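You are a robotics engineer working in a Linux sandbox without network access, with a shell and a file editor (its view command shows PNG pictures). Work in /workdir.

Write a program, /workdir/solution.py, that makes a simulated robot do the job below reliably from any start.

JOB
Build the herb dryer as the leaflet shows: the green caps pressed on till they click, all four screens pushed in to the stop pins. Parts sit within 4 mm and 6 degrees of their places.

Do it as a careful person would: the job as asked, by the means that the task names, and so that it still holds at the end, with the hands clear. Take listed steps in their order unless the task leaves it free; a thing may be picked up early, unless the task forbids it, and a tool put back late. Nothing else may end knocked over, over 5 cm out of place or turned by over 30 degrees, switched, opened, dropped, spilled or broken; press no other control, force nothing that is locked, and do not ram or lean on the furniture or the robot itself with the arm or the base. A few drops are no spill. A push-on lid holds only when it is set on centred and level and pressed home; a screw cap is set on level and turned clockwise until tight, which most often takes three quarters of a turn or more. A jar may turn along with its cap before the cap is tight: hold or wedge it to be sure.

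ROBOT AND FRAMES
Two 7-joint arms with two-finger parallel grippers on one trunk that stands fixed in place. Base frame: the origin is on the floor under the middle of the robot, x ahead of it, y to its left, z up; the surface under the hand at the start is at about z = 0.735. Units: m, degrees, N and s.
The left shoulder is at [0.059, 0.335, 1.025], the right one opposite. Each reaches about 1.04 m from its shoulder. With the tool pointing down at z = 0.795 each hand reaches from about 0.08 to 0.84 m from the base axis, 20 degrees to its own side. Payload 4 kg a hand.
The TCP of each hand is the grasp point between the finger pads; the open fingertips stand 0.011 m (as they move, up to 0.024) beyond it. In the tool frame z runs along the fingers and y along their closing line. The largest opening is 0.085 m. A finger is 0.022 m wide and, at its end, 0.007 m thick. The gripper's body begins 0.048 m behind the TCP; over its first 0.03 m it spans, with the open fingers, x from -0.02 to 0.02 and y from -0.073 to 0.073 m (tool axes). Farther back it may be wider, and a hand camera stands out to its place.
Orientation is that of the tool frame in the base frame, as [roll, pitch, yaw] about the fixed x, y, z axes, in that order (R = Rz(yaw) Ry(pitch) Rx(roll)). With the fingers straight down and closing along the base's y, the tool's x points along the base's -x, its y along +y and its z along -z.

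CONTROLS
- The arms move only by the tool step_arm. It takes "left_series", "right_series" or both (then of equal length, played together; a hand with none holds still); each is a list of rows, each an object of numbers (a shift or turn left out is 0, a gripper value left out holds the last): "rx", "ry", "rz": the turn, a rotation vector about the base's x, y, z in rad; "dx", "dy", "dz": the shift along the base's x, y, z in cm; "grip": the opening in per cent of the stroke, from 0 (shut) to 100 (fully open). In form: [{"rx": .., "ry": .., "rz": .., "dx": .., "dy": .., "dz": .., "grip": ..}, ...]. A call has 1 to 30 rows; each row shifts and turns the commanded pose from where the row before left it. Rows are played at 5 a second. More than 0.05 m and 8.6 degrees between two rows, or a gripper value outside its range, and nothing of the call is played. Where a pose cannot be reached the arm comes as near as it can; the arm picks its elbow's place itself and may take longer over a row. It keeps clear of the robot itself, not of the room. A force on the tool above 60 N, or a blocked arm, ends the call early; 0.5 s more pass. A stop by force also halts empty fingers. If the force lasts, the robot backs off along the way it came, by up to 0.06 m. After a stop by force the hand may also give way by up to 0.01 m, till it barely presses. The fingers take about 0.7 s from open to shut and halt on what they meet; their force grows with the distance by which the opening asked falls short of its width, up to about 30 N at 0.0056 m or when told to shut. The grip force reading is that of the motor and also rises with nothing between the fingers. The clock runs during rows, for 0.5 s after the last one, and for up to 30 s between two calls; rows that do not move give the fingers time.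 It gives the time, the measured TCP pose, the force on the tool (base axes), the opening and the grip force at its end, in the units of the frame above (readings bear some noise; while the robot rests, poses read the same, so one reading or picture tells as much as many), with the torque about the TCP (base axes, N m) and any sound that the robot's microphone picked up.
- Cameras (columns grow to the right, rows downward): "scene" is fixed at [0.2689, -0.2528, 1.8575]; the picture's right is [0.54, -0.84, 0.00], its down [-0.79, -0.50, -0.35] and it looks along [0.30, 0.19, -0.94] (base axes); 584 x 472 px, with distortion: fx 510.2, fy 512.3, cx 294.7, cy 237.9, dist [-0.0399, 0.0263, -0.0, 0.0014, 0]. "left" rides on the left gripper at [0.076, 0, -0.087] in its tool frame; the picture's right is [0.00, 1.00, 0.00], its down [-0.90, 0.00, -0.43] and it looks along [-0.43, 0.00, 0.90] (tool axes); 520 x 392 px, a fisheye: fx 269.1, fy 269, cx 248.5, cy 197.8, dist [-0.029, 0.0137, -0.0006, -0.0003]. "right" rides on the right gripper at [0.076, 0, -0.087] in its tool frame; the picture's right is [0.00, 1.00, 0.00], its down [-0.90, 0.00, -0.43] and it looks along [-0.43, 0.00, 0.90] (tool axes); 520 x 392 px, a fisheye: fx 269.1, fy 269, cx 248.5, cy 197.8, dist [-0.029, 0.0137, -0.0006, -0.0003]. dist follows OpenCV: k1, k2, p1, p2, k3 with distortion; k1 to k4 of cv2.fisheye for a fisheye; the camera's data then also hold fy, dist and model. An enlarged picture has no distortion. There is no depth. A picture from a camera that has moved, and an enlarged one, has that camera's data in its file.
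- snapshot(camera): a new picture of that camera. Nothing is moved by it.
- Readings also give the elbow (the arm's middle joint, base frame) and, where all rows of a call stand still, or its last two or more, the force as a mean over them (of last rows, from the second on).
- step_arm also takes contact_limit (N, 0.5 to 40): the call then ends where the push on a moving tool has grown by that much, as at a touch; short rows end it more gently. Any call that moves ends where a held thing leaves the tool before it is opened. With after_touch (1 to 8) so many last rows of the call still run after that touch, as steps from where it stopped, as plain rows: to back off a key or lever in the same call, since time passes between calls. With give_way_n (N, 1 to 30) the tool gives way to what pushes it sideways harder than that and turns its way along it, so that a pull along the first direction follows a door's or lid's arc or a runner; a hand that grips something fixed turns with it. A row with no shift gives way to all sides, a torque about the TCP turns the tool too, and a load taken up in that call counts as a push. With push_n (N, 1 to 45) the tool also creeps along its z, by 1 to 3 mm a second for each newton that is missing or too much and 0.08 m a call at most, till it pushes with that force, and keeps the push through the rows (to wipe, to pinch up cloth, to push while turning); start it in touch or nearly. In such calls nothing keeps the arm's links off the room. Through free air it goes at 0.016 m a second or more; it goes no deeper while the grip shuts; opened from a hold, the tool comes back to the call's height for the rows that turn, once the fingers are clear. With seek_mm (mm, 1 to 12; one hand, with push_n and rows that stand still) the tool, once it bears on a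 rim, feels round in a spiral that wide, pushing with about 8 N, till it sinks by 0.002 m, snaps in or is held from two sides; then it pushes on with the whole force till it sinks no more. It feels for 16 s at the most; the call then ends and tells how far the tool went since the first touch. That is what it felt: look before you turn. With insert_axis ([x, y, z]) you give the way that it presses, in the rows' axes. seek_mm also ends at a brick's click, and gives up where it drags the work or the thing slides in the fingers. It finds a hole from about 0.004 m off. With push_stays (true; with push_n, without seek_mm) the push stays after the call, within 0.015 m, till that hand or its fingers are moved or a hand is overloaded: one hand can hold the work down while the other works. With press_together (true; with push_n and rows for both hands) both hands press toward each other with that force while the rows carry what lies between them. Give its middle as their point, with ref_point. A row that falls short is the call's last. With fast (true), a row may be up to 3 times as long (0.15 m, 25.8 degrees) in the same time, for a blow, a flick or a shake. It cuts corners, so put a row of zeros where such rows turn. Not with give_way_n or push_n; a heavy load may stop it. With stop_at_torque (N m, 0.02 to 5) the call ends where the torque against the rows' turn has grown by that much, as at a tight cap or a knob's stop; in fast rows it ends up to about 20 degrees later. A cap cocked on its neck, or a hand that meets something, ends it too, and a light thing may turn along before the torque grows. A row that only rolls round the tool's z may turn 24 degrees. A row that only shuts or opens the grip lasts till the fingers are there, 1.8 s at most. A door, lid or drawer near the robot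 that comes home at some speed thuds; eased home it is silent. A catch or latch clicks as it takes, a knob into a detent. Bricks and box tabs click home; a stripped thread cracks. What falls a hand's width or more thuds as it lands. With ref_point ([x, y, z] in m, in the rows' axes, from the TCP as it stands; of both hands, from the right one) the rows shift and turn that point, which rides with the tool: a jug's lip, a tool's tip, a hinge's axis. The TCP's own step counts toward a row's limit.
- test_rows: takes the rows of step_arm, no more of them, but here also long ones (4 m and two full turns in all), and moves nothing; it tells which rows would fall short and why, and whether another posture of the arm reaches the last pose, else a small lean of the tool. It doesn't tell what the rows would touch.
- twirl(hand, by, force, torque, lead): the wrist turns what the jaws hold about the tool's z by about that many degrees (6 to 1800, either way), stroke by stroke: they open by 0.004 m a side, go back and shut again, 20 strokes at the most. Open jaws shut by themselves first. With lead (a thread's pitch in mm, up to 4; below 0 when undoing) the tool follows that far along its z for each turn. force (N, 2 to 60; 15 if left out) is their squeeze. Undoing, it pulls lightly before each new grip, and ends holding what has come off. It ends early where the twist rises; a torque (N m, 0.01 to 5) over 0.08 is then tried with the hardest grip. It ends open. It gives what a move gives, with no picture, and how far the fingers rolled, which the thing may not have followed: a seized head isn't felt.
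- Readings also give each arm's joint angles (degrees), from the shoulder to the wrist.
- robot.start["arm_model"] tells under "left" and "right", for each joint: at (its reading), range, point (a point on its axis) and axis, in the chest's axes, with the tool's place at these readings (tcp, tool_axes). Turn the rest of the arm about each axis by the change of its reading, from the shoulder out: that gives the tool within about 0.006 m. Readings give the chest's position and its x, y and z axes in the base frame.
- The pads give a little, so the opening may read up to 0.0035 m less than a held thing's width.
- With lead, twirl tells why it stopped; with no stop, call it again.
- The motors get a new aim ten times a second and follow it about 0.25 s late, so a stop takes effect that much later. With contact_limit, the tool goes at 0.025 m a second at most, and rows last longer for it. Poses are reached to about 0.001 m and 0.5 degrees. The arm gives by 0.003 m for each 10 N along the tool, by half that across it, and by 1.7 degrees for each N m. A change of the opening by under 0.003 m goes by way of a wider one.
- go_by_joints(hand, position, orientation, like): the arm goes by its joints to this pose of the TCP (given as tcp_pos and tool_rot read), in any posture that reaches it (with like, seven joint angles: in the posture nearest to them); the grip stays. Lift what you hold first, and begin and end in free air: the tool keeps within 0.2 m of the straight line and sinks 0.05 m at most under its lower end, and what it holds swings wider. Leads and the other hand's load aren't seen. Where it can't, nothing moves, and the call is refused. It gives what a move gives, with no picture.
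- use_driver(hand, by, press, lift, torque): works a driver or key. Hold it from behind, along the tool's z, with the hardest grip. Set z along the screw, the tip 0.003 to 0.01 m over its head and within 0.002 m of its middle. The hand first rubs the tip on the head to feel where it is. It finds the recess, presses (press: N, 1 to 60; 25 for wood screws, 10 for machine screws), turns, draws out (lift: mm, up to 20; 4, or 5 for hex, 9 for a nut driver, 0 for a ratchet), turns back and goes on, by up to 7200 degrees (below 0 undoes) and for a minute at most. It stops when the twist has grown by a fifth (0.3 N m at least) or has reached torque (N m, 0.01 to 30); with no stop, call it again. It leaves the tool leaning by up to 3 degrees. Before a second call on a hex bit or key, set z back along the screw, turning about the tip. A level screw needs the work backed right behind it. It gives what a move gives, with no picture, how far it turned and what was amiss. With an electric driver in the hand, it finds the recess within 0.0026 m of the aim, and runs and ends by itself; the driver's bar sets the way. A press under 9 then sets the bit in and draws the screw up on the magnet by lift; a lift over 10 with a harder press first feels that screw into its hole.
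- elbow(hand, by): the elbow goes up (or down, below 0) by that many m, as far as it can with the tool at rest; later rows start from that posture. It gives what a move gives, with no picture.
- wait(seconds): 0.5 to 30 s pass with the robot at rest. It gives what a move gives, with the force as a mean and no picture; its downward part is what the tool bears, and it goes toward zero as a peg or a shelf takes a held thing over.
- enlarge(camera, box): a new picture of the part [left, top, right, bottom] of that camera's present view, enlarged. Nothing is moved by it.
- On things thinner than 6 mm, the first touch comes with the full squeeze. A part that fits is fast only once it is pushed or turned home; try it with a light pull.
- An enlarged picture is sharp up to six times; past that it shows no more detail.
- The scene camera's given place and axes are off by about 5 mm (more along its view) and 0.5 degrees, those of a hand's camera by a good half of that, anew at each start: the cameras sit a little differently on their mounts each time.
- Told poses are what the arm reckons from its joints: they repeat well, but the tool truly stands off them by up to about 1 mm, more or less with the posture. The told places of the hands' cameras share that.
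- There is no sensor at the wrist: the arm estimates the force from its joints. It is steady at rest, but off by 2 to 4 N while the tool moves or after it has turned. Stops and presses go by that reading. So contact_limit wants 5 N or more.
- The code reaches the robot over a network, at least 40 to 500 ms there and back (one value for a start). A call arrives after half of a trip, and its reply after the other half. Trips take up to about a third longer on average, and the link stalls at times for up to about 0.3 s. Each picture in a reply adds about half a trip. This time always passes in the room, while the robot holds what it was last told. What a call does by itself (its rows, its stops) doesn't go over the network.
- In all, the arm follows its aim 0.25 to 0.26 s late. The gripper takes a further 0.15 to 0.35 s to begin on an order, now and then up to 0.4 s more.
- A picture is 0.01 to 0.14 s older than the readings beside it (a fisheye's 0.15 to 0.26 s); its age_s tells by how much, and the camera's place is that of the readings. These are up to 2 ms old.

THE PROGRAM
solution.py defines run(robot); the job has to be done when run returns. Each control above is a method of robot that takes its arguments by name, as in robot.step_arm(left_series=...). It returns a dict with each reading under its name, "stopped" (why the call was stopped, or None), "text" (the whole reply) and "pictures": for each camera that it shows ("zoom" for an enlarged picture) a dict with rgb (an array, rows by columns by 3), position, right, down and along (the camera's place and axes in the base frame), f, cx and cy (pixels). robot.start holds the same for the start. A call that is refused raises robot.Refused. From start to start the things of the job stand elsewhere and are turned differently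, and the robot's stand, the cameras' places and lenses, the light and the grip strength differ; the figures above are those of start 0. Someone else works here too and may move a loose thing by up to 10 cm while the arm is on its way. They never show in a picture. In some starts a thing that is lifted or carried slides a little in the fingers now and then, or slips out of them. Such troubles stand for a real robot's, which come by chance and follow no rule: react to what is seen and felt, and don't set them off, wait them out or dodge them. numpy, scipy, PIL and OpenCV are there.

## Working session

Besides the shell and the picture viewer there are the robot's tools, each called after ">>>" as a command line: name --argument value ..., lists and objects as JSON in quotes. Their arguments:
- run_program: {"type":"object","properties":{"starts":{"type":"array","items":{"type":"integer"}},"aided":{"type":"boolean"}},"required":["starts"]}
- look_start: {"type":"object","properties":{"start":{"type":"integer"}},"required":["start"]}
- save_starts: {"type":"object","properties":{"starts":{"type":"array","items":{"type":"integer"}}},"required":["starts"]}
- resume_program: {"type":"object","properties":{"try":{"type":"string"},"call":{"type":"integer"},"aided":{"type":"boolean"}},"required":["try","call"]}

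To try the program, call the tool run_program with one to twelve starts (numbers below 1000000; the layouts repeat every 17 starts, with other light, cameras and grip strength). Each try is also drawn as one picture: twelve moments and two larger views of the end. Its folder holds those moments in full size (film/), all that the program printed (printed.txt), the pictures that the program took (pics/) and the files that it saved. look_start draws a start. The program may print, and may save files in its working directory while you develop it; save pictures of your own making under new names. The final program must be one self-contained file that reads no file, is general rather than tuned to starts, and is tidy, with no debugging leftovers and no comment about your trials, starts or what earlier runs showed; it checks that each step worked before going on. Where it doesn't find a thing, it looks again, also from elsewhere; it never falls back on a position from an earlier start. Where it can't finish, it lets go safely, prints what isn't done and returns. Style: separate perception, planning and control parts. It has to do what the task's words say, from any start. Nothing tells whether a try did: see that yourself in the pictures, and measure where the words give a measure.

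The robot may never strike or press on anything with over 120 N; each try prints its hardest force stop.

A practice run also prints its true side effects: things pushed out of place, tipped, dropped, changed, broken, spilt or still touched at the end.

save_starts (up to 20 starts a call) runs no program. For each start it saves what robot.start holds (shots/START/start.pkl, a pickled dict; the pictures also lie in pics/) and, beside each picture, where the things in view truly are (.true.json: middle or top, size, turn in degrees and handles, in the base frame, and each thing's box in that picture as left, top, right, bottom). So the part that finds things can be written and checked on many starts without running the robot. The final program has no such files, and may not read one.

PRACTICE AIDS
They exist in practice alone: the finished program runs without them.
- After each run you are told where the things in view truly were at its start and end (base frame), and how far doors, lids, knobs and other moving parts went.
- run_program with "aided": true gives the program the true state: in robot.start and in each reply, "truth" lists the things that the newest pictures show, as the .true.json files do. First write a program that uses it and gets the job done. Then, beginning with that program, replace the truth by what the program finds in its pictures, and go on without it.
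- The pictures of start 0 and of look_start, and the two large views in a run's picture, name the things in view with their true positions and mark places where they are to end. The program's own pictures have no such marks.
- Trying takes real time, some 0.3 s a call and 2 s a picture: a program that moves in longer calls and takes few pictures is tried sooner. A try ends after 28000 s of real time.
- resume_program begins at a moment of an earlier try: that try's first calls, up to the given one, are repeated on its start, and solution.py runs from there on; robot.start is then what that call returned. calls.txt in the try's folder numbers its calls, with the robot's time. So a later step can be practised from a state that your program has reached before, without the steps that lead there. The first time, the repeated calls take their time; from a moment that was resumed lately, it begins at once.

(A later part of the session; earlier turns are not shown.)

```bash
cd /workdir && wc -l src/*.py *.py && cat src/a_geometry.py
```

```text
   365 src/a_geometry.py
   202 src/b_fit.py
   235 src/c_find.py
    84 src/d_kin.py
   318 src/e_plan.py
   119 src/f_arm.py
   417 src/g_job.py
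    28 ana.py
    39 dev.py
    26 e1.py
    34 e2.py
    34 e3.py
    26 e4.py
    64 fake.py
    13 mont.py
   600 solution.py
    19 t1.py
    16 t2.py
    48 t3.py
    23 t4.py
    29 t5.py
    10 t6.py
    11 t7.py
     9 t8.py
    17 t9.py
    10 tt.py
    49 xlib.py
  2845 total
"""Builds the herb dryer: side frames, top rails, caps, stop pins, then the four screens.

The file has five parts: geometry (poses and the shapes of the kit), perception (finding and
measuring parts in the hand cameras), planning (grasps, postures, free paths), control (moving
one arm) and the job itself. Poses are 4 x 4 matrices in the robot's base frame, lengths are in
metres and angles in degrees; only the tables of shapes are in millimetres.
"""
import functools
import itertools
from collections import namedtuple

import cv2
import numpy as np
from scipy.optimize import least_squares
from scipy.spatial.transform import Rotation

# ======================================================================================
# Geometry
# ======================================================================================

MM = 0.001
UP = np.array([0.0, 0.0, 1.0])
LEVEL = np.eye(4)
HANDS = ("left", "right")
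TABLE_HEIGHT = 0.735


def norm(v):
    return np.linalg.norm(v, axis=-1)


def unit(v):
    return v / np.maximum(norm(v), 1e-12)[..., None]


def shift(x=0.0, y=0.0, z=0.0):
    pose = np.eye(4)
    pose[:3, 3] = x, y, z
    return pose


def turn(axes, degrees):
    pose = np.eye(4)
    pose[:3, :3] = Rotation.from_euler(axes, degrees, degrees=True).as_matrix()
    return pose


def inv(pose):
    return np.linalg.inv(pose)


def apply(pose, points):
    """Maps points by one pose, or a list of points by each pose of a stack."""
    offset = pose[:3, 3] if pose.ndim == 2 else pose[..., None, :3, 3]
    return np.asarray(points, float) @ np.swapaxes(pose[..., :3, :3], -1, -2) + offset


def from_twist(twist):
    """The pose for a shift and a rotation vector (rad), given as six numbers."""
    pose = shift(*twist[:3])
    pose[:3, :3] = Rotation.from_rotvec(twist[3:]).as_matrix()
    return pose


def to_twist(pose):
    return np.r_[pose[:3, 3], Rotation.from_matrix(pose[:3, :3]).as_rotvec()]


def step_between(start, end):
    """The shift and the rotation vector, in base axes, that lead from one pose to another."""
    spin = Rotation.from_matrix(end[:3, :3] @ start[:3, :3].T).as_rotvec()
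    return np.r_[end[:3, 3] - start[:3, 3], spin]


def stepped(pose, step):
    """The pose after such a step."""
    result = from_twist(step) @ pose
    result[:3, 3] = pose[:3, 3] + step[:3]
    return result


def angle_between(a, b):
    return np.degrees(np.arccos(np.clip(np.sum(unit(a) * unit(b), axis=-1), -1, 1)))


def heading(v):
    return np.degrees(np.arctan2(v[1], v[0]))


def along(point, axis):
    """A pose at the point whose z runs along the axis."""
    tilt = angle_between(axis, UP)
    return shift(*point) @ turn("ZYZ", [heading(axis), tilt, -heading(axis)])


def ring(x, y, z, radius, count=48):
    a = np.linspace(0, 2 * np.pi, count + 1)
    return np.c_[x + radius * np.cos(a), y + radius * np.sin(a), np.full(count + 1, float(z))]


def rectangle(x0, x1, y0, y1, z):
    return [(x0, y0, z), (x1, y0, z), (x1, y1, z), (x0, y1, z), (x0, y0, z)]


def lathe(x, y, profile):
    """The vertices of a turned piece with the given (radius, height) profile."""
    return np.vstack([ring(x, y, z, radius) for radius, z in profile])


def fillet(radius, z, size):
    """The profile of a rounded rim: an upper one for a size above 0, else a lower one."""
    return [(radius - abs(size) * (1 - np.cos(a)), z - size * (1 - np.sin(a)))
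            for a in np.linspace(0, np.pi / 2, 6)]


class Shape:
    """A rigid form.

    Its volume is made of boxes (x0, x1, y0, y1, z0, z1) and upright rods (x, y, z0, z1, radius).
    It is recognised by sharp edges, by the outlines of round pieces and by the colours at points
    inside it. It can lie in the attitudes of `rests` and is the same after each of `twins`."""

    def __init__(self, name, boxes=(), rods=(), edges=(), rounds=(), colours=None, rests=(LEVEL,),
                 twins=(LEVEL,)):
        self.name, self.rests, self.twins = name, rests, np.asarray(twins)
        self.boxes = np.array(boxes, float).reshape(-1, 3, 2) * MM
        self.rods = np.array(rods, float).reshape(-1, 5) * MM
        segments = [pair for line in edges for pair in zip(line[:-1], line[1:])]
        self.segments = np.array(segments, float).reshape(-1, 2, 3) * MM
        self.rounds = [np.array(vertices, float) * MM for vertices in rounds]
        self.colours = {name: np.array(at, float) * MM for name, at in (colours or {}).items()}
        bounds = np.array([*self.boxes, *[[(x - r, x + r), (y - r, y + r), (z0, z1)]
                                          for x, y, z0, z1, r in self.rods]])
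        self.corners = np.array([corner for box in bounds for corner in itertools.product(*box)])
        self.low, self.high = self.corners.min(0), self.corners.max(0)
        self.middle, self.radius = (self.low + self.high) / 2, norm(self.high - self.low) / 2

    def surface(self):
        """Points on the volume's skin, closer together on small pieces."""
        def span(a, b):
            return np.linspace(a, b, int(np.ceil((b - a) / (10 * MM) + 0.5)) + 1)

        points = []
        for box in self.boxes:
            grid = np.stack(np.meshgrid(*[span(*ends) for ends in box]), -1).reshape(-1, 3)
            points.append(grid[np.isclose(grid[..., None], box).any((1, 2))])
        for x, y, z0, z1, radius in self.rods:
            count = max(12, int(2 * np.pi * radius / (10 * MM)))
            points += [ring(x, y, z, radius, count)[1:] for z in span(z0, z1)]
        return np.vstack(points)

    def lying(self, rest):
        """The pose in which it lies on the plane z = 0, with its middle over the origin."""
        x, y, _ = apply(rest, self.middle)
        return shift(-x, -y, -apply(rest, self.surface)[:, 2].min()) @ rest

    def distance(self, points):
        """The signed distance of each point from the volume."""
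        gaps = [np.abs(points - box.mean(1)) - np.ptp(box, axis=1) / 2 for box in self.boxes]
        gaps += [np.c_[norm(points[:, :2] - (x, y)) - radius,
                       np.abs(points[:, 2] - (z0 + z1) / 2) - (z1 - z0) / 2]
                 for x, y, z0, z1, radius in self.rods]
        return np.min([norm(np.maximum(g, 0)) + np.minimum(g.max(1), 0) for g in gaps], axis=0)

    def hides(self, points, eye, own=False, skin=0.25 * MM):
        """Tells for each point whether its line of sight to the eye runs through the volume.
        The shape's own points are not hidden by the piece that they lie in."""
        ray = eye - points + 1e-12
        crossings = []
        for box in self.boxes:
            t = (box + (skin, -skin) - points[..., None]) / ray[..., None]
            crossings.append((t.min(2).max(1), t.max(2).min(1)))
        for x, y, z0, z1, radius in self.rods:
            t = (np.array([z0 + skin, z1 - skin]) - points[:, 2:]) / ray[:, 2:]
            offset, speed = points[:, :2] - (x, y), norm(ray[:, :2])
            nearest = -np.sum(offset * ray[:, :2], axis=1) / speed ** 2
            miss = norm(offset + nearest[:, None] * ray[:, :2])
            half = np.sqrt(np.maximum((radius - skin) ** 2 - miss ** 2, 0)) / speed
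            crossings.append((np.maximum(t.min(1), nearest - half),
                              np.minimum(t.max(1), nearest + half)))
        return np.any([((enter if own else leave) > 0) & (enter < leave) & (leave < 1)
                       for enter, leave in crossings], axis=0)

    def outline(self, eye):
        """The line segments that can show as edges from the eye."""
        segments = [self.segments]
        for vertices in self.rounds:
            local = apply(inv(along(eye, vertices.mean(0) - eye)), vertices)
            flat = (1000 * local[:, :2] / local[:, 2:]).astype(np.float32)
            corners = vertices[cv2.convexHull(flat, returnPoints=False)[:, 0]]
            segments.append(np.stack([corners, np.roll(corners, -1, axis=0)], axis=1))
        return np.vstack(segments)


class Body:
    """A shape at a pose."""

    def __init__(self, shape, pose):
        self.shape, self.pose = shape, pose

    @property
    def middle(self):
        return apply(self.pose, self.shape.middle)

    @property
    def surface(self):
        return apply(self.pose, self.shape.surface)

    def distance(self, points, horizon):
        """The signed distance of each point from the body, up to the horizon."""
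        local = apply(inv(self.pose), points)
        near = np.all((local > self.shape.low - horizon) & (local < self.shape.high + horizon), -1)
        distances = np.full(near.shape, float(horizon))
        if near.any():
            distances[near] = np.minimum(self.shape.distance(local[near]), horizon)
        return distances

    def nearest_twin(self, pose):
        """Of all poses that look like the given one, that which is nearest to the body's own."""
        if self.shape.twins is ROUND:
            relative = inv(self.pose) @ pose
            return self.pose @ along(relative[:3, 3], relative[:3, 2])
        return max(pose @ self.shape.twins, key=lambda twin: np.trace(inv(self.pose) @ twin))

    def is_near(self, pose, mm, degrees):
        twin = self.nearest_twin(pose)
        return (norm(apply(twin, self.shape.middle) - self.middle) < mm * MM
                and norm(step_between(self.pose, twin)[3:]) < np.radians(degrees))

    def hides(self, points, eye, own=False):
        return self.shape.hides(apply(inv(self.pose), points), apply(inv(self.pose), eye), own)

    def edge_points(self, eye, spacing=None):
        """Evenly spaced points on the edges that face the eye, and the edges' directions."""
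        ends = apply(self.pose, self.shape.outline(apply(inv(self.pose), eye)))
        runs = ends[:, 1] - ends[:, 0]
        spans = np.r_[0, np.cumsum(norm(np.cross(runs, unit(ends.mean(1) - eye))) + 1e-9)]
        spacing = spacing or np.clip(spans[-1] / 500, 0.6 * MM, 2 * MM)
        place = np.interp(np.arange(0.3 * MM, spans[-1], spacing), spans, np.arange(len(spans)))
        index = place.astype(int)
        points = ends[index, 0] + (place - index)[:, None] * runs[index]
        shown = ~self.hides(points, eye, own=True)
        return points[shown], unit(runs[index[shown]])


ROUND = np.array([turn("z", angle) for angle in range(0, 360, 15)])


# The base's frame lies in the middle of its top face, with x from the label to the pin holes.
BASE = Shape(
    "base", boxes=[(-78, 78, -110, 110, -26, 0)],
    edges=[rectangle(-78, 78, -110, 110, 0), rectangle(-61, 61, 76, 86, 0),
           rectangle(-61, 61, -86, -76, 0), ring(48, 35, 0, 5), ring(48, -35, 0, 5)],
    colours={"brown": list(itertools.product((-70, 0, 70), (-100, -50, 0, 50, 100), (-1,)))})

# The work board with its holders, the table and the wall are given in the base's frame.
BOARD = Shape("work board", boxes=[(-210, 90, -400, 400, -35, -26)])
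HOLDERS = Shape("holders", boxes=[(-41, 61, y - 5, y + 5, -26, -7) for y in (-350, -330, 330, 350)]
                + [(-119, -91, y - 14, y + 14, -26, 19) for y in (-340, 340)])
TABLE = Shape("table", boxes=[(-250, 550, -570, 630, -200, -35)])
WALL = Shape("wall", boxes=[(-1000, 550, 615, 900, -200, 1200)])
TRUNK = Shape("trunk", boxes=[(-150, 150, -450, 450, 600, 750)],
              rods=[(-50, 0, 700, 2000, 50), (59, -335, 700, 1080, 55), (59, 335, 700, 1080, 55)])
LINK = Shape("link", rods=[(0, 0, -50, 370, 60)])

# The leaflet stands on the middle of its lower edge and leans back.
LEAFLET = Shape(
    "leaflet", boxes=[(0, 30, -210, 210, 0, 300)], rests=[turn("y", 30)],
    edges=[[(0, -210, 150), (0, -210, 0), (0, 210, 0), (0, 210, 150)]],
    colours={"white": [(0, y, z) for y in range(-200, 201, 50) for z in (8, 20)]})

# A side frame stands on its origin, with the runners toward its +y.
RUNNER_TOPS = (27.5, 59.5, 91.5, 123.5)
FRAME = Shape(
    "side frame",
    boxes=[(-60, 60, -4.5, 4.5, 0, 29), (-60, 60, -4.5, 4.5, 143, 164.7),
           (-60, -38.2, -4.5, 4.5, 0, 164.7), (38.2, 60, -4.5, 4.5, 0, 164.7)]
    + [(-x, x, 4, 13.5, z - 6, z - drop) for z in RUNNER_TOPS for x, drop in ((60, 3), (52, 0))],
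    rods=[(x, 0, 164, 186, 4) for x in (-48.2, 48.2)],
    edges=[[(-x, y, z0), (-x, y, z1), (x, y, z1), (x, y, z0), (-x, y, z0)]
           for y in (-4.45, 4.45) for x, z0, z1 in ((60, 0, 164.7), (38.2, 29, 143))]
    + [[(x, -4.5, z), (x, 4.5, z)] for x in (-60, 60) for z in (0, 164.7)]
    + [rectangle(-60, 60, 4.5, 13.5, z - 6) for z in RUNNER_TOPS]
    + [[(-60, 13.5, z - 6), (-60, 13.5, z - 3), (-52, 13.5, z), (52, 13.5, z), (60, 13.5, z - 3),
        (60, 13.5, z - 6)] for z in RUNNER_TOPS]
    + [[(-60, 13.5, z - 3), (-60, 4.5, z - 3), (-52, 4.5, z), (52, 4.5, z), (60, 4.5, z - 3),
        (60, 13.5, z - 3)] for z in RUNNER_TOPS]
    + [ring(x, 0, 187, 2.5) for x in (-48.2, 48.2)],
    rounds=[lathe(x, 0, [(4, 164.8), (4, 184.7), (2.5, 187)]) for x in (-48.2, 48.2)],
    colours={"yellow": [(x, 0, z) for x in (-49, 49) for z in (12, 40, 72, 104, 150)],
             "brown": [(0, 9, z - 3) for z in RUNNER_TOPS[1:]]},
    rests=[turn("x", 90), turn("x", -90)])

# A rail's origin is its middle; it runs along y.
RAIL = Shape(
    "top rail", boxes=[(-10, 10, -98, 98, -6, 6)],
    edges=[rectangle(-10, 10, -98, 98, z) for z in (-6, 6)]
    + [[(x, y, -6), (x, y, 6)] for x in (-10, 10) for y in (-98, 98)]
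    + [ring(0, y, z, 5.1) for y in (-81, -35, 35, 81) for z in (-6, 6)],
    colours={"brown": [(0, y, 0) for y in (-92, -65, -50, -15, 15, 50, 65, 92)]},
    rests=[LEVEL, turn("y", 90)], twins=[LEVEL] + [turn(axis, 180) for axis in "xyz"])

# A cap's origin is its middle; its mouth faces -z.
CAP = Shape(
    "green cap", rods=[(0, 0, -9, 9, 9.5)], edges=[ring(0, 0, -9, 4.8)],
    rounds=[lathe(0, 0, fillet(9.5, -9, -0.5) + fillet(9.5, 9, 2))],
    colours={"green": ring(0, 0, 0, 5.5, 6)[1:]},
    rests=[LEVEL, turn("y", 90), turn("y", 180)], twins=ROUND)

# A pin's origin is its tip.
PIN = Shape(
    "stop pin", rods=[(0, 0, 0, 176, 3.5), (0, 0, 175, 191, 9)],
    rounds=[lathe(0, 0, [(2, 0), (3.5, 3), (3.5, 175)]),
            lathe(0, 0, [(9, 175)] + fillet(9, 191, 2))],
    colours={"red": ring(0, 0, 183, 4, 4)[1:]}, rests=[turn("y", 88.2)], twins=ROUND)

# A screen's origin is the middle of its underside; the handle points along -x.
SCREEN_RIM = [(-50, -72), (-42, -75), (42, -75), (50, -72), (50, 72), (42, 75), (-42, 75),
              (-50, 72), (-50, -72)]
SCREEN = Shape(
    "screen",
    boxes=[(-50, -41, -72, 72, 0, 16), (41, 50, -72, 72, 0, 16), (-43, 43, -75, -66, 0, 16),
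           (-43, 43, 66, 75, 0, 16), (-43, 43, -68, 68, 0, 2), (-74, -49, -8.5, 8.5, 0, 16)],
    edges=[[(x, y, z) for x, y in SCREEN_RIM] for z in (0, 16)]
    + [rectangle(-41, 41, -66, 66, 16)],
    rounds=[np.vstack([lathe(x, y, fillet(1.5, 0, -1.5) + fillet(1.5, 16, 1.5))[::3]
                       for x in (-72.5, -51.5) for y in (-7, 7)])],
    colours={"yellow": [(x, y, 8) for x in (-45.5, 45.5) for y in (-55, -25, 25, 55)]
             + [(x, y, 8) for x in (-25, 25) for y in (-70.5, 70.5)], "brown": [(-62, 0, 8)]},
    rests=[LEVEL, turn("x", 180), turn("y", 90)])

KIT = {FRAME: 2, PIN: 2, SCREEN: 4, RAIL: 2, CAP: 4}
IN_HOLDERS = {
    FRAME: [shift(0.01, 0, -0.026) @ turn("z", yaw) @ shift(y=-0.34) for yaw in (0, 180)],
    PIN: [shift(-0.105, y, -0.026) for y in (-0.34, 0.34)]}

# The hand camera in the tool frame, and the line of sight that passes well clear of the fingers.
CAMERA = shift(0.076, 0, -0.0865) @ turn("YZ", [-25.5, 90])
SIGHT = CAMERA @ turn("x", 13)


def fingertip(gap):
    """How far the fingertips stand beyond the TCP at this opening."""
    return np.sqrt(0.05715 ** 2 - (gap / 2 - 0.005) ** 2) - 0.033


@functools.lru_cache(maxsize=None)
def gripper_shape(gap_mm):
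    """The hand with its cameras and the wrist, in the tool frame."""
    half, tip = gap_mm / 2, fingertip(gap_mm * MM) / MM
    finger = [(11, half, half + 7, tip - 38, tip), (11, half + 6, half + 14, tip - 38, tip - 6),
              (18, half, half + 31, tip - 52, tip - 32),
              (19, min(half, 14), max(half + 32, 56), -50, tip - 50)]
    return Shape(
        "gripper",
        boxes=[(-x, x, *sorted((side * y0, side * y1)), z0, z1)
               for side in (-1, 1) for x, y0, y1, z0, z1 in finger]
        + [(-20, 20, -73, 73, -95, -48), (60, 98, -15, 15, -116, -76), (35, 62, -8, 8, -125, -100),
           (35, 80, -48, 48, -162, -128), (-57, -32, -15, 15, -120, -77)],
        rods=[(0, 0, -270, -88, 38)])


def gripper(gap):
    return gripper_shape(int(round(np.clip(gap / MM, 0, 85))))
```

```bash
cd /workdir && cat src/b_fit.py src/c_find.py
```

```text
# ======================================================================================
# Perception
# ======================================================================================

Fit = namedtuple("Fit", "pose support information")

# Ranges of redness and of yellowness, counted from the colour of the work board.
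COLOURS = {"brown": ((0.08, 0.33), (-0.35, 0.6)), "yellow": ((-0.2, 0.05), (0.08, 2)),
           "green": ((-9, -0.3), (-0.12, 2)), "red": ((0.5, 9), (-2, 2)),
           "white": ((-0.07, 0.06), (-0.4, -0.12))}


def sample(image, pixels):
    pixels = pixels.astype(np.float32)
    return cv2.remap(image, pixels[..., 0], pixels[..., 1], cv2.INTER_CUBIC)


def tint(rgb):
    """Redness and yellowness; neither changes much with shade."""
    red, green, blue = np.moveaxis(np.log(np.maximum(rgb, 0) + 4.0), -1, 0)
    return np.stack([red - green - 0.45 * (green - blue), green - blue], axis=-1)


def wood_tint(rgb):
    """The tint of the pale wood, which is the commonest yellowish thing in a wide picture."""
    tints = tint(cv2.blur(np.asarray(rgb, np.float32), (3, 3)))[np.mean(rgb, axis=-1) > 50]
    return np.median(tints[tints[:, 1] > np.percentile(tints[:, 1], 97) - 0.25], axis=0)


def has_colour(tints, name):
    low, high = np.transpose(COLOURS[name])
    return np.all((tints > low) & (tints < high), axis=-1)


def contrast(rgb, blur):
    """Relative slopes of brightness and of two colour differences, along columns and rows."""
    mix = np.array([[1, 1, 1], [3, -3, 0], [1.5, 1.5, -3]], np.float32) / 3
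    image = cv2.GaussianBlur(rgb @ mix.T, (0, 0), blur)
    level = np.maximum(cv2.GaussianBlur(image[..., 0], (0, 0), 4 * blur + 4), 0)[..., None] + 15
    gain = 2.5 * np.hypot(blur, 1) / 8 / level
    return [(cv2.Sobel(image, -1, *order) * gain).astype(np.float32) for order in ((1, 0), (0, 1))]


def edge_response(slopes, across):
    """How clearly (0 to 1) the slopes show an edge that lies across the given direction."""
    u, v = across[..., :1], across[..., 1:]
    strength = np.maximum(norm(u * slopes[0] + v * slopes[1])
                          - norm(v * slopes[0] - u * slopes[1]), 0)
    return strength / (strength + 0.15)


class View:
    """A picture with the camera's pose, the gripper that stands in it and the board's tint."""

    def __init__(self, picture, pose, hand, board_tint):
        self.rgb = np.asarray(picture["rgb"], np.float32)
        self.focal, self.centre = picture["f"], np.array([picture["cx"], picture["cy"]])
        self.fisheye = picture["dist"] if picture.get("model") == "fisheye" else None
        self.size = np.array(self.rgb.shape[1::-1])
        self.pose, self.hand, self.board_tint = pose, hand, board_tint
        self._slopes = {}

    @property
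    def eye(self):
        return self.pose[:3, 3]

    def project(self, points):
        local = apply(inv(self.pose), points)
        if self.fisheye is None:
            return self.focal * local[..., :2] / np.maximum(local[..., 2:], 1e-3) + self.centre
        angle = np.arctan2(norm(local[..., :2]), local[..., 2])
        radius = angle * np.polyval([*self.fisheye[::-1], 1], np.minimum(angle, 1.3) ** 2)
        return self.focal * radius[..., None] * unit(local[..., :2]) + self.centre

    def sees(self, points, bodies):
        """Tells which points are in the picture and hidden by neither the bodies nor the hand."""
        pixels = self.project(points)
        seen = np.all((pixels > 3) & (pixels < self.size - 4), axis=-1)
        for body in [self.hand, *bodies]:
            seen[seen] = ~body.hides(points[seen], self.eye)
        return seen

    def slopes(self, blur):
        if blur not in self._slopes:
            self._slopes[blur] = contrast(self.rgb, blur)
        return self._slopes[blur]

    def colours(self, points):
        """The mean colour of a few pixels around each point."""
        patch = self.project(points)[:, None] + ring(0, 0, 0, 1.2, 6)[1:, :2]
        return sample(self.rgb, patch).mean(1)


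class EdgeProbes:
    """Short scans across the edges that a body should show, `reach` to either side.

    points: where each scan crosses its edge; normals: the direction in space that it measures;
    pixel: what one pixel spans there; response: the edge strength (0 to 1) along the scan."""

    STEPS = 24

    def __init__(self, body, views, others, reach):
        scans = [self._scan(body, view, others, reach) for view in views]
        self.points, self.normals, self.pixel, self.step, self.response = (
            np.concatenate(column) for column in zip(*scans))

    def _scan(self, body, view, others, reach):
        points, tangents = body.edge_points(view.eye)
        seen = view.sees(points, others)
        points, tangents = points[seen], tangents[seen]
        if not len(points):
            return points, points, np.zeros(0), np.zeros(0), np.zeros((0, 2 * self.STEPS + 1))
        normals = unit(np.cross(tangents, points - view.eye))
        pixels = view.project(points)
        across = unit(view.project(points + 1e-4 * tangents) - pixels)[:, ::-1] * (1, -1)
        scale = np.sum((view.project(points + 1e-4 * normals) - pixels) * across, axis=1) / 1e-4
        pixel = 1 / np.abs(scale)
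        step = np.maximum(reach, 3 * pixel) / self.STEPS
        offsets = np.outer(step * scale, np.arange(-self.STEPS, self.STEPS + 1))
        scan = pixels[:, None] + offsets[..., None] * across[:, None]
        blur = 0.9 * 2 ** np.clip(np.round(np.log2(np.median(step / pixel))), 0, 3)
        slopes = [sample(image, scan) for image in view.slopes(blur)]
        return points, normals, pixel, step, edge_response(slopes, across[:, None])

    def jacobian(self, frame):
        """How far each edge moves along its normal for a twist of the body about the frame."""
        normals = self.normals @ frame[:3, :3]
        return np.c_[normals, np.cross(apply(inv(frame), self.points), normals)]

    def best_twist(self, frame, spread):
        """Searches the twists within the spread for the one that lays most edges on edges."""
        rng = np.random.default_rng(0)
        moves = (self.jacobian(frame) / self.step[:, None]).astype(np.float32)
        rows = np.arange(len(moves))
        best = np.zeros((1, 6))
        for width, blur in ((1.0, 3.0), (0.4, 2.0), (0.2, 1.2), (0.1, 0.8), (0.04, 0.8)):
            response = cv2.GaussianBlur(self.response, (15, 1), blur)
            response[:, 0] = response[:, -1] = response.mean(1)
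            twists = best[rng.integers(len(best), size=1500)]
            twists = np.vstack([best, twists + rng.normal(size=twists.shape) * spread * width])
            columns = (twists.astype(np.float32) @ moves.T + self.STEPS + 0.5).astype(np.int32)
            score = response[rows, np.clip(columns, 0, 2 * self.STEPS)].mean(1)
            score -= 0.001 * np.sum((twists / spread) ** 2, axis=1)
            best = twists[np.argsort(-score)[:25]]
        return best[0]

    def nearest_edges(self):
        """The offset and the strength of the clearest edge near the middle of each scan."""
        before, here, after = self.response[:, :-2], self.response[:, 1:-1], self.response[:, 2:]
        columns = np.arange(1 - self.STEPS, self.STEPS)
        peaks = np.where((here > before) & (here >= after), here, 0)
        best = np.argmax(peaks / (1 + (2.5 * columns / self.STEPS) ** 2), axis=1)
        at = np.arange(len(best)), best
        between = (after[at] - before[at]) / np.maximum(2 * here[at] - before[at] - after[at], 1e-6)
        return (columns[best] + np.clip(between / 2, -1, 1)) * self.step, peaks[at]


def leeway(mm, degrees):
    """The spread of a twist: shifts along and turns about a frame's three axes."""
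    return np.r_[np.ones(3) * mm * MM, np.ones(3) * np.radians(degrees)]


def fit_body(body, views, others, spread, frame=None):
    """Moves a body, by about the spread at most, till its edges lie on those in the views.

    The spread is taken about the frame (the body's own if left out); the other bodies may hide
    edges. The result's support is the share of the expected edges that were found."""
    frame = body.pose if frame is None else frame
    twist, information, support = np.zeros(6), np.zeros((6, 6)), 0.0

    def moved():
        return Body(body.shape, frame @ from_twist(twist) @ inv(frame) @ body.pose)

    def probe(reach):
        return EdgeProbes(moved(), views, others, reach)

    probes = probe(MM)
    if len(probes.points) < 20:
        return Fit(body.pose, 0.0, information)
    reach = np.clip(2.5 * np.percentile(norm(probes.jacobian(frame) * spread), 80), 2 * MM, 0.04)
    search = spread
    while reach > 1.9 * MM and len((probes := probe(reach)).points) >= 20:
        twist = to_twist(from_twist(probes.best_twist(frame, search)) @ from_twist(twist))
        reach, search = reach / 3, search / 3
    for reach in (2 * MM, 1.2 * MM, 0.8 * MM, 0.8 * MM):
        probes = probe(reach)
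        if len(probes.points) < 20:
            return Fit(body.pose, 0.0, information)
        offsets, strength = probes.nearest_edges()
        jacobian, change = probes.jacobian(frame), np.zeros(6)
        noise = np.hypot(0.4 * probes.pixel, 0.12 * MM)
        for slack in (3.0, 2.0, 1.5, 1.5):
            misfit = (offsets - jacobian @ change) / (slack * noise)
            weights = strength ** 2 / (1 + misfit ** 2) / noise ** 2 * 0.2
            information = jacobian.T @ (weights[:, None] * jacobian)
            change = np.linalg.solve(information + np.diag(spread ** -2),
                                     jacobian.T @ (weights * offsets) - twist / spread ** 2)
        twist = to_twist(from_twist(change) @ from_twist(twist))
        support = np.mean((strength > 0.3) & (np.abs(offsets - jacobian @ change) < 2.5 * noise))
    return Fit(moved().pose, support, information)


def colour_match(body, views, others):
    """The share of a body's sample points that show their colour, for its worst colour."""
    shares = []
    for name, points in body.shape.colours.items():
        points = apply(body.pose, points)
        hits = np.concatenate([has_colour(tint(view.colours(points)) - view.board_tint, name)
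                               [view.sees(points, others)] for view in views])
        if len(hits):
            shares.append(hits.mean())
    return min(shares, default=0.0)


class FlatMap:
    """Several views laid over each other on one level plane, as maps of edges and colours."""

    CELL = 2 * MM
    DIRECTIONS = 8

    def __init__(self, views, plane, bounds, bodies):
        grid = np.meshgrid(*[np.arange(*ends, self.CELL) for ends in bounds], 0.0)
        self.cells = np.stack(grid, axis=-1)[:, :, 0]
        points = apply(plane, self.cells)
        across = ring(0, 0, 0, 1, 2 * self.DIRECTIONS)[:self.DIRECTIONS, :2].astype(np.float32)
        weights, total = 1e-3, 0.4e-3
        for view in views:
            coarse = points[1::3, 1::3]
            seen = view.sees(coarse.reshape(-1, 3), bodies).reshape(coarse.shape[:2])
            weight = (seen * unit(view.eye - coarse)[..., 2] ** 6).astype(np.float32)
            weight = cv2.resize(weight, points.shape[1::-1])
            flat = sample(view.rgb, view.project(points))
            slopes, tints = contrast(flat, 0.8), tint(flat) - view.board_tint
            layers = [cv2.dilate(edge_response(slopes, direction), None) for direction in across]
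            layers += [has_colour(tints, name).astype(np.float32) for name in COLOURS]
            weights, total = weights + weight, total + weight * np.array(layers)
        layers = np.array([cv2.GaussianBlur(layer, (0, 0), 0.7) for layer in total / weights])
        self.edges = layers[:self.DIRECTIONS]
        self.colours = dict(zip(COLOURS, layers[self.DIRECTIONS:]))

    def match(self, points, tangents, colours):
        """For each cell, how well a pattern of edges and colours fits when it is centred there."""
        def shifted(layer, point):
            move = np.c_[np.eye(2), -np.round(point[:2] / self.CELL)]
            return cv2.warpAffine(layer, move, layer.shape[::-1], flags=cv2.INTER_NEAREST)

        score = np.mean([sum(shifted(self.colours[name], point) for point in at) / len(at)
                         for name, at in colours.items()], axis=0)
        score[score < 0.65] = 0
        rows, columns = np.nonzero(score)
        across = (heading(tangents.T) + 90) / 180
        bins = np.round(across * self.DIRECTIONS).astype(int) % self.DIRECTIONS
        x, y = np.round(points[:, :2] / self.CELL).astype(int).T
        score[rows, columns] *= self.edges[
            bins, np.clip(rows[:, None] + y, 0, score.shape[0] - 1),
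            np.clip(columns[:, None] + x, 0, score.shape[1] - 1)].mean(1)
        return score


def likely_poses(shape, rest, views, ground, bounds, bodies, count=6):
    """The best places for a shape that lies on a level ground, as (score, pose)."""
    model = Body(shape, shape.lying(rest))
    points, tangents = model.edge_points(0.4 * UP, min(shape.radius / 8, 5 * MM))
    level = np.abs(points[:, 2] - points[:, 2:]) < 4 * MM
    common = level.sum(1) > 0.6 * level.sum(1).max()
    chosen = level[np.argmax(np.where(common, points[:, 2], -1))]
    flat = FlatMap(views, ground @ shift(z=np.median(points[chosen, 2])), bounds, bodies)
    yaws = [turn("z", yaw) for yaw in ([0] if shape is CAP else range(0, 360, 3))]
    best, best_yaw = np.zeros(flat.cells.shape[:2]), np.zeros(flat.cells.shape[:2], int)
    for index, yaw in enumerate(yaws):
        score = flat.match(apply(yaw, points[chosen]), apply(yaw, tangents[chosen]),
                           {name: apply(yaw @ model.pose, at) for name, at in shape.colours.items()})
        best_yaw[score > best] = index
        best = np.maximum(best, score)
    found = []
    while len(found) < count and best.max() > 0.1:
        cell = np.unravel_index(best.argmax(), best.shape)
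        pose = ground @ shift(*flat.cells[cell]) @ yaws[best_yaw[cell]] @ model.pose
        found.append((best[cell], pose))
        best[norm(flat.cells - flat.cells[cell]) < 16 * MM] = 0
    return found


def mouth_evidence(cap, views, others):
    """Above 0 if the cap's end faces look as they should: dark at the mouth, plain at the top."""
    votes = []
    for view, end in itertools.product(views, (-1, 1)):
        face = apply(cap.pose, np.vstack([ring(0, 0, 9 * end, r, 8)[1:] for r in (2, 7)]) * MM)
        facing = angle_between(view.eye - face[0], end * cap.pose[:3, 2]) < 62
        if facing and view.sees(face, others).all():
            inner, outer = np.median(view.colours(face).sum(1).reshape(2, -1), axis=1)
            votes.append(end * np.clip((inner / (outer + 1) - 0.68) / 0.2, -1, 1))
    return np.mean(votes) if votes else 0.0


class Workplace:
    """What is known of the things on the table."""

    SEARCHED = (-0.33, 0.40), (-0.60, 0.62)

    def __init__(self, base_pose):
        self.base, self.board, self.table = (Body(s, base_pose) for s in (BASE, BOARD, TABLE))
        self.grounds = [self.base, self.board, self.table]
        self.fixtures = self.grounds + [Body(HOLDERS, base_pose), Body(WALL, base_pose)]
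        self.loose = [Body(shape, base_pose @ pose)
                      for shape, poses in IN_HOLDERS.items() for pose in poses]
        self.fitted = []
        self.leaflet = None

    def bodies(self, but=None):
        return [body for body in [*self.fixtures, *self.loose, *self.fitted, self.leaflet]
                if body is not but and body is not None]

    def missing(self):
        return [shape for shape, count in KIT.items()
                if sum(body.shape is shape for body in self.bodies()) < count]

    def ground_under(self, point):
        """The uppermost of base, board and table that lies under the point, if any."""
        x, y, _ = apply(inv(self.base.pose), point)
        return next((ground for ground in self.grounds
                     if np.all(ground.shape.low[:2] < (x, y))
                     and np.all(ground.shape.high[:2] > (x, y))), None)

    def top_of(self, ground):
        return self.base.pose @ shift(z=ground.shape.high[2])

    def find_leaflet(self, views):
        bounds = (0.1, 0.5), self.SEARCHED[1]
        fits = [fit_body(Body(LEAFLET, pose), views, self.fixtures,
                         leeway((5, 15, 1), (0.2, 1, 2)), shift(*pose[:3, 3]))
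                for _, pose in likely_poses(LEAFLET, LEAFLET.rests[0], views,
                                            self.top_of(self.table), bounds, self.fixtures, 3)]
        best = max(fits, key=lambda fit: fit.support, default=None)
        if best and best.support > 0.5:
            self.leaflet = Body(LEAFLET, best.pose)

    def find_loose_parts(self, views):
        """Looks for all parts that are not yet fitted: where they usually lie first."""
        self.loose = []
        for shape, poses in IN_HOLDERS.items():
            for pose in poses:
                self._admit(Body(shape, self.base.pose @ pose), views, leeway((3, 1, 1), 1.5))
        for choice, grounds in ((slice(1), self.grounds[1:]), (slice(None), self.grounds)):
            for shape in self.missing():
                found = [(score, pose) for rest in shape.rests[choice] for ground in grounds
                         for score, pose in likely_poses(shape, rest, views, self.top_of(ground),
                                                         self._bounds(ground, shape), self.bodies())
                         if score > 0.35 and self._lies_on(Body(shape, pose), ground)]
                for _, pose in sorted(found, key=lambda entry: -entry[0]):
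                    if shape in self.missing():
                        self._admit(Body(shape, pose), views, leeway((3, 3, 2), 2))

    def _bounds(self, ground, shape):
        low, high = ground.shape.low[:2] - shape.radius, ground.shape.high[:2] + shape.radius
        return np.clip([low, high], *np.transpose(self.SEARCHED)).T

    def _lies_on(self, body, ground):
        return any(self.ground_under(point) is ground for point in ring(*body.middle, 6 * MM, 4))

    def _admit(self, body, views, spread):
        others = self.bodies()
        core = apply(body.pose, np.vstack(list(body.shape.colours.values())))
        if any(np.mean(other.distance(core, 0.01) < 2 * MM) > 0.2
               for other in self.loose + self.fitted):
            return
        fit = fit_body(body, views, others, spread, shift(*body.pose[:3, 3]))
        body.pose = fit.pose
        if fit.support > 0.5 and colour_match(body, views, others) > 0.5:
            self.loose.append(body)

    def measure_loose(self, part, views):
        """Finds a part's exact pose, however it lies, in close views. Tells if it is there."""
        others, centre = self.bodies(but=part), shift(*part.middle)
        if part.shape is CAP:
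            attitudes = [LEVEL, turn("y", 180)] + [turn("ZY", [a, 90]) for a in range(0, 360, 45)]
            fits = [fit_body(Body(CAP, centre @ attitude), views, others, leeway(3, (14, 14, 0.1)))
                    for attitude in attitudes]
            best = max(fits, key=lambda fit: fit.support
                       + 0.2 * mouth_evidence(Body(CAP, fit.pose), views, others))
        else:
            rolls = (0, -30, 30, 90) if part.shape is RAIL else (0,)
            fits = [fit_body(Body(part.shape, part.pose @ turn("y", roll)), views, others,
                             leeway(3, 3), centre) for roll in rolls]
            best = max(fits, key=lambda fit: fit.support)
        part.pose = best.pose
        self._settle(part, views, best.support)
        return best.support > 0.5 and colour_match(part, views, others) > 0.5

    def _settle(self, part, views, support):
        """Lays a part exactly flat if it nearly is and the views bear that out."""
        centre = shift(*part.middle)
        ups = [(part.pose @ twin @ inv(rest))[:3, 2]
               for rest in part.shape.rests for twin in part.shape.twins]
        up = max(ups, key=lambda axis: axis[2])
        if angle_between(up, UP) < 12:
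            flat = Body(part.shape, centre @ inv(along(part.middle, up)) @ part.pose)
            fit = fit_body(flat, views, self.bodies(but=part), leeway(1, (0.1, 0.1, 3)), centre)
            if fit.support > support - 0.06:
                part.pose = fit.pose


def find_base(view, table_height):
    """The dryer's base in a wide view, or None."""
    ground = shift(z=table_height + BASE.low[2] - TABLE.high[2])
    for _, pose in likely_poses(BASE, LEVEL, [view], ground, ((0.15, 1.0), (-0.6, 0.6)), [], 3):
        fits = [fit_body(Body(BASE, pose @ turn("z", yaw)), [view], [], leeway(4, (0.5, 0.5, 2)))
                for yaw in (0, 180)]
        best = max(fits, key=lambda fit: fit.support + 0.03 * fit.pose[0, 0])
        if best.support > 0.7:
            return shift(*best.pose[:3, 3]) @ turn("z", heading(best.pose[:, 0]))
    return None


def calibrate_camera(base, views, others):
    """From views of the base out of several directions: how the camera truly sits on its mount,
    and where the base truly is."""
    fits = [fit_body(base, [view], others, leeway(5, 0.7)) for view in views]
    good = [(view.pose, fit) for view, fit in zip(views, fits) if fit.support > 0.6]
    if len(good) < 3:
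        return None

    def unpack(x):
        return from_twist(x[:6]), base.pose @ from_twist(np.r_[x[6:9], 0, 0, x[9]])

    def misfits(x):
        mount, pose = unpack(x)
        parts = [x[:6] / leeway(3, 0.4)]
        for camera, fit in good:
            doubt = inv(fit.information) + np.diag(leeway(0.3, 0.05) ** 2)
            error = to_twist(inv(pose) @ camera @ mount @ inv(camera) @ fit.pose)
            parts.append(np.linalg.cholesky(inv(doubt)).T @ error)
        return np.concatenate(parts)

    return unpack(least_squares(misfits, np.zeros(10), x_scale=MM, loss="soft_l1", f_scale=2).x)
```

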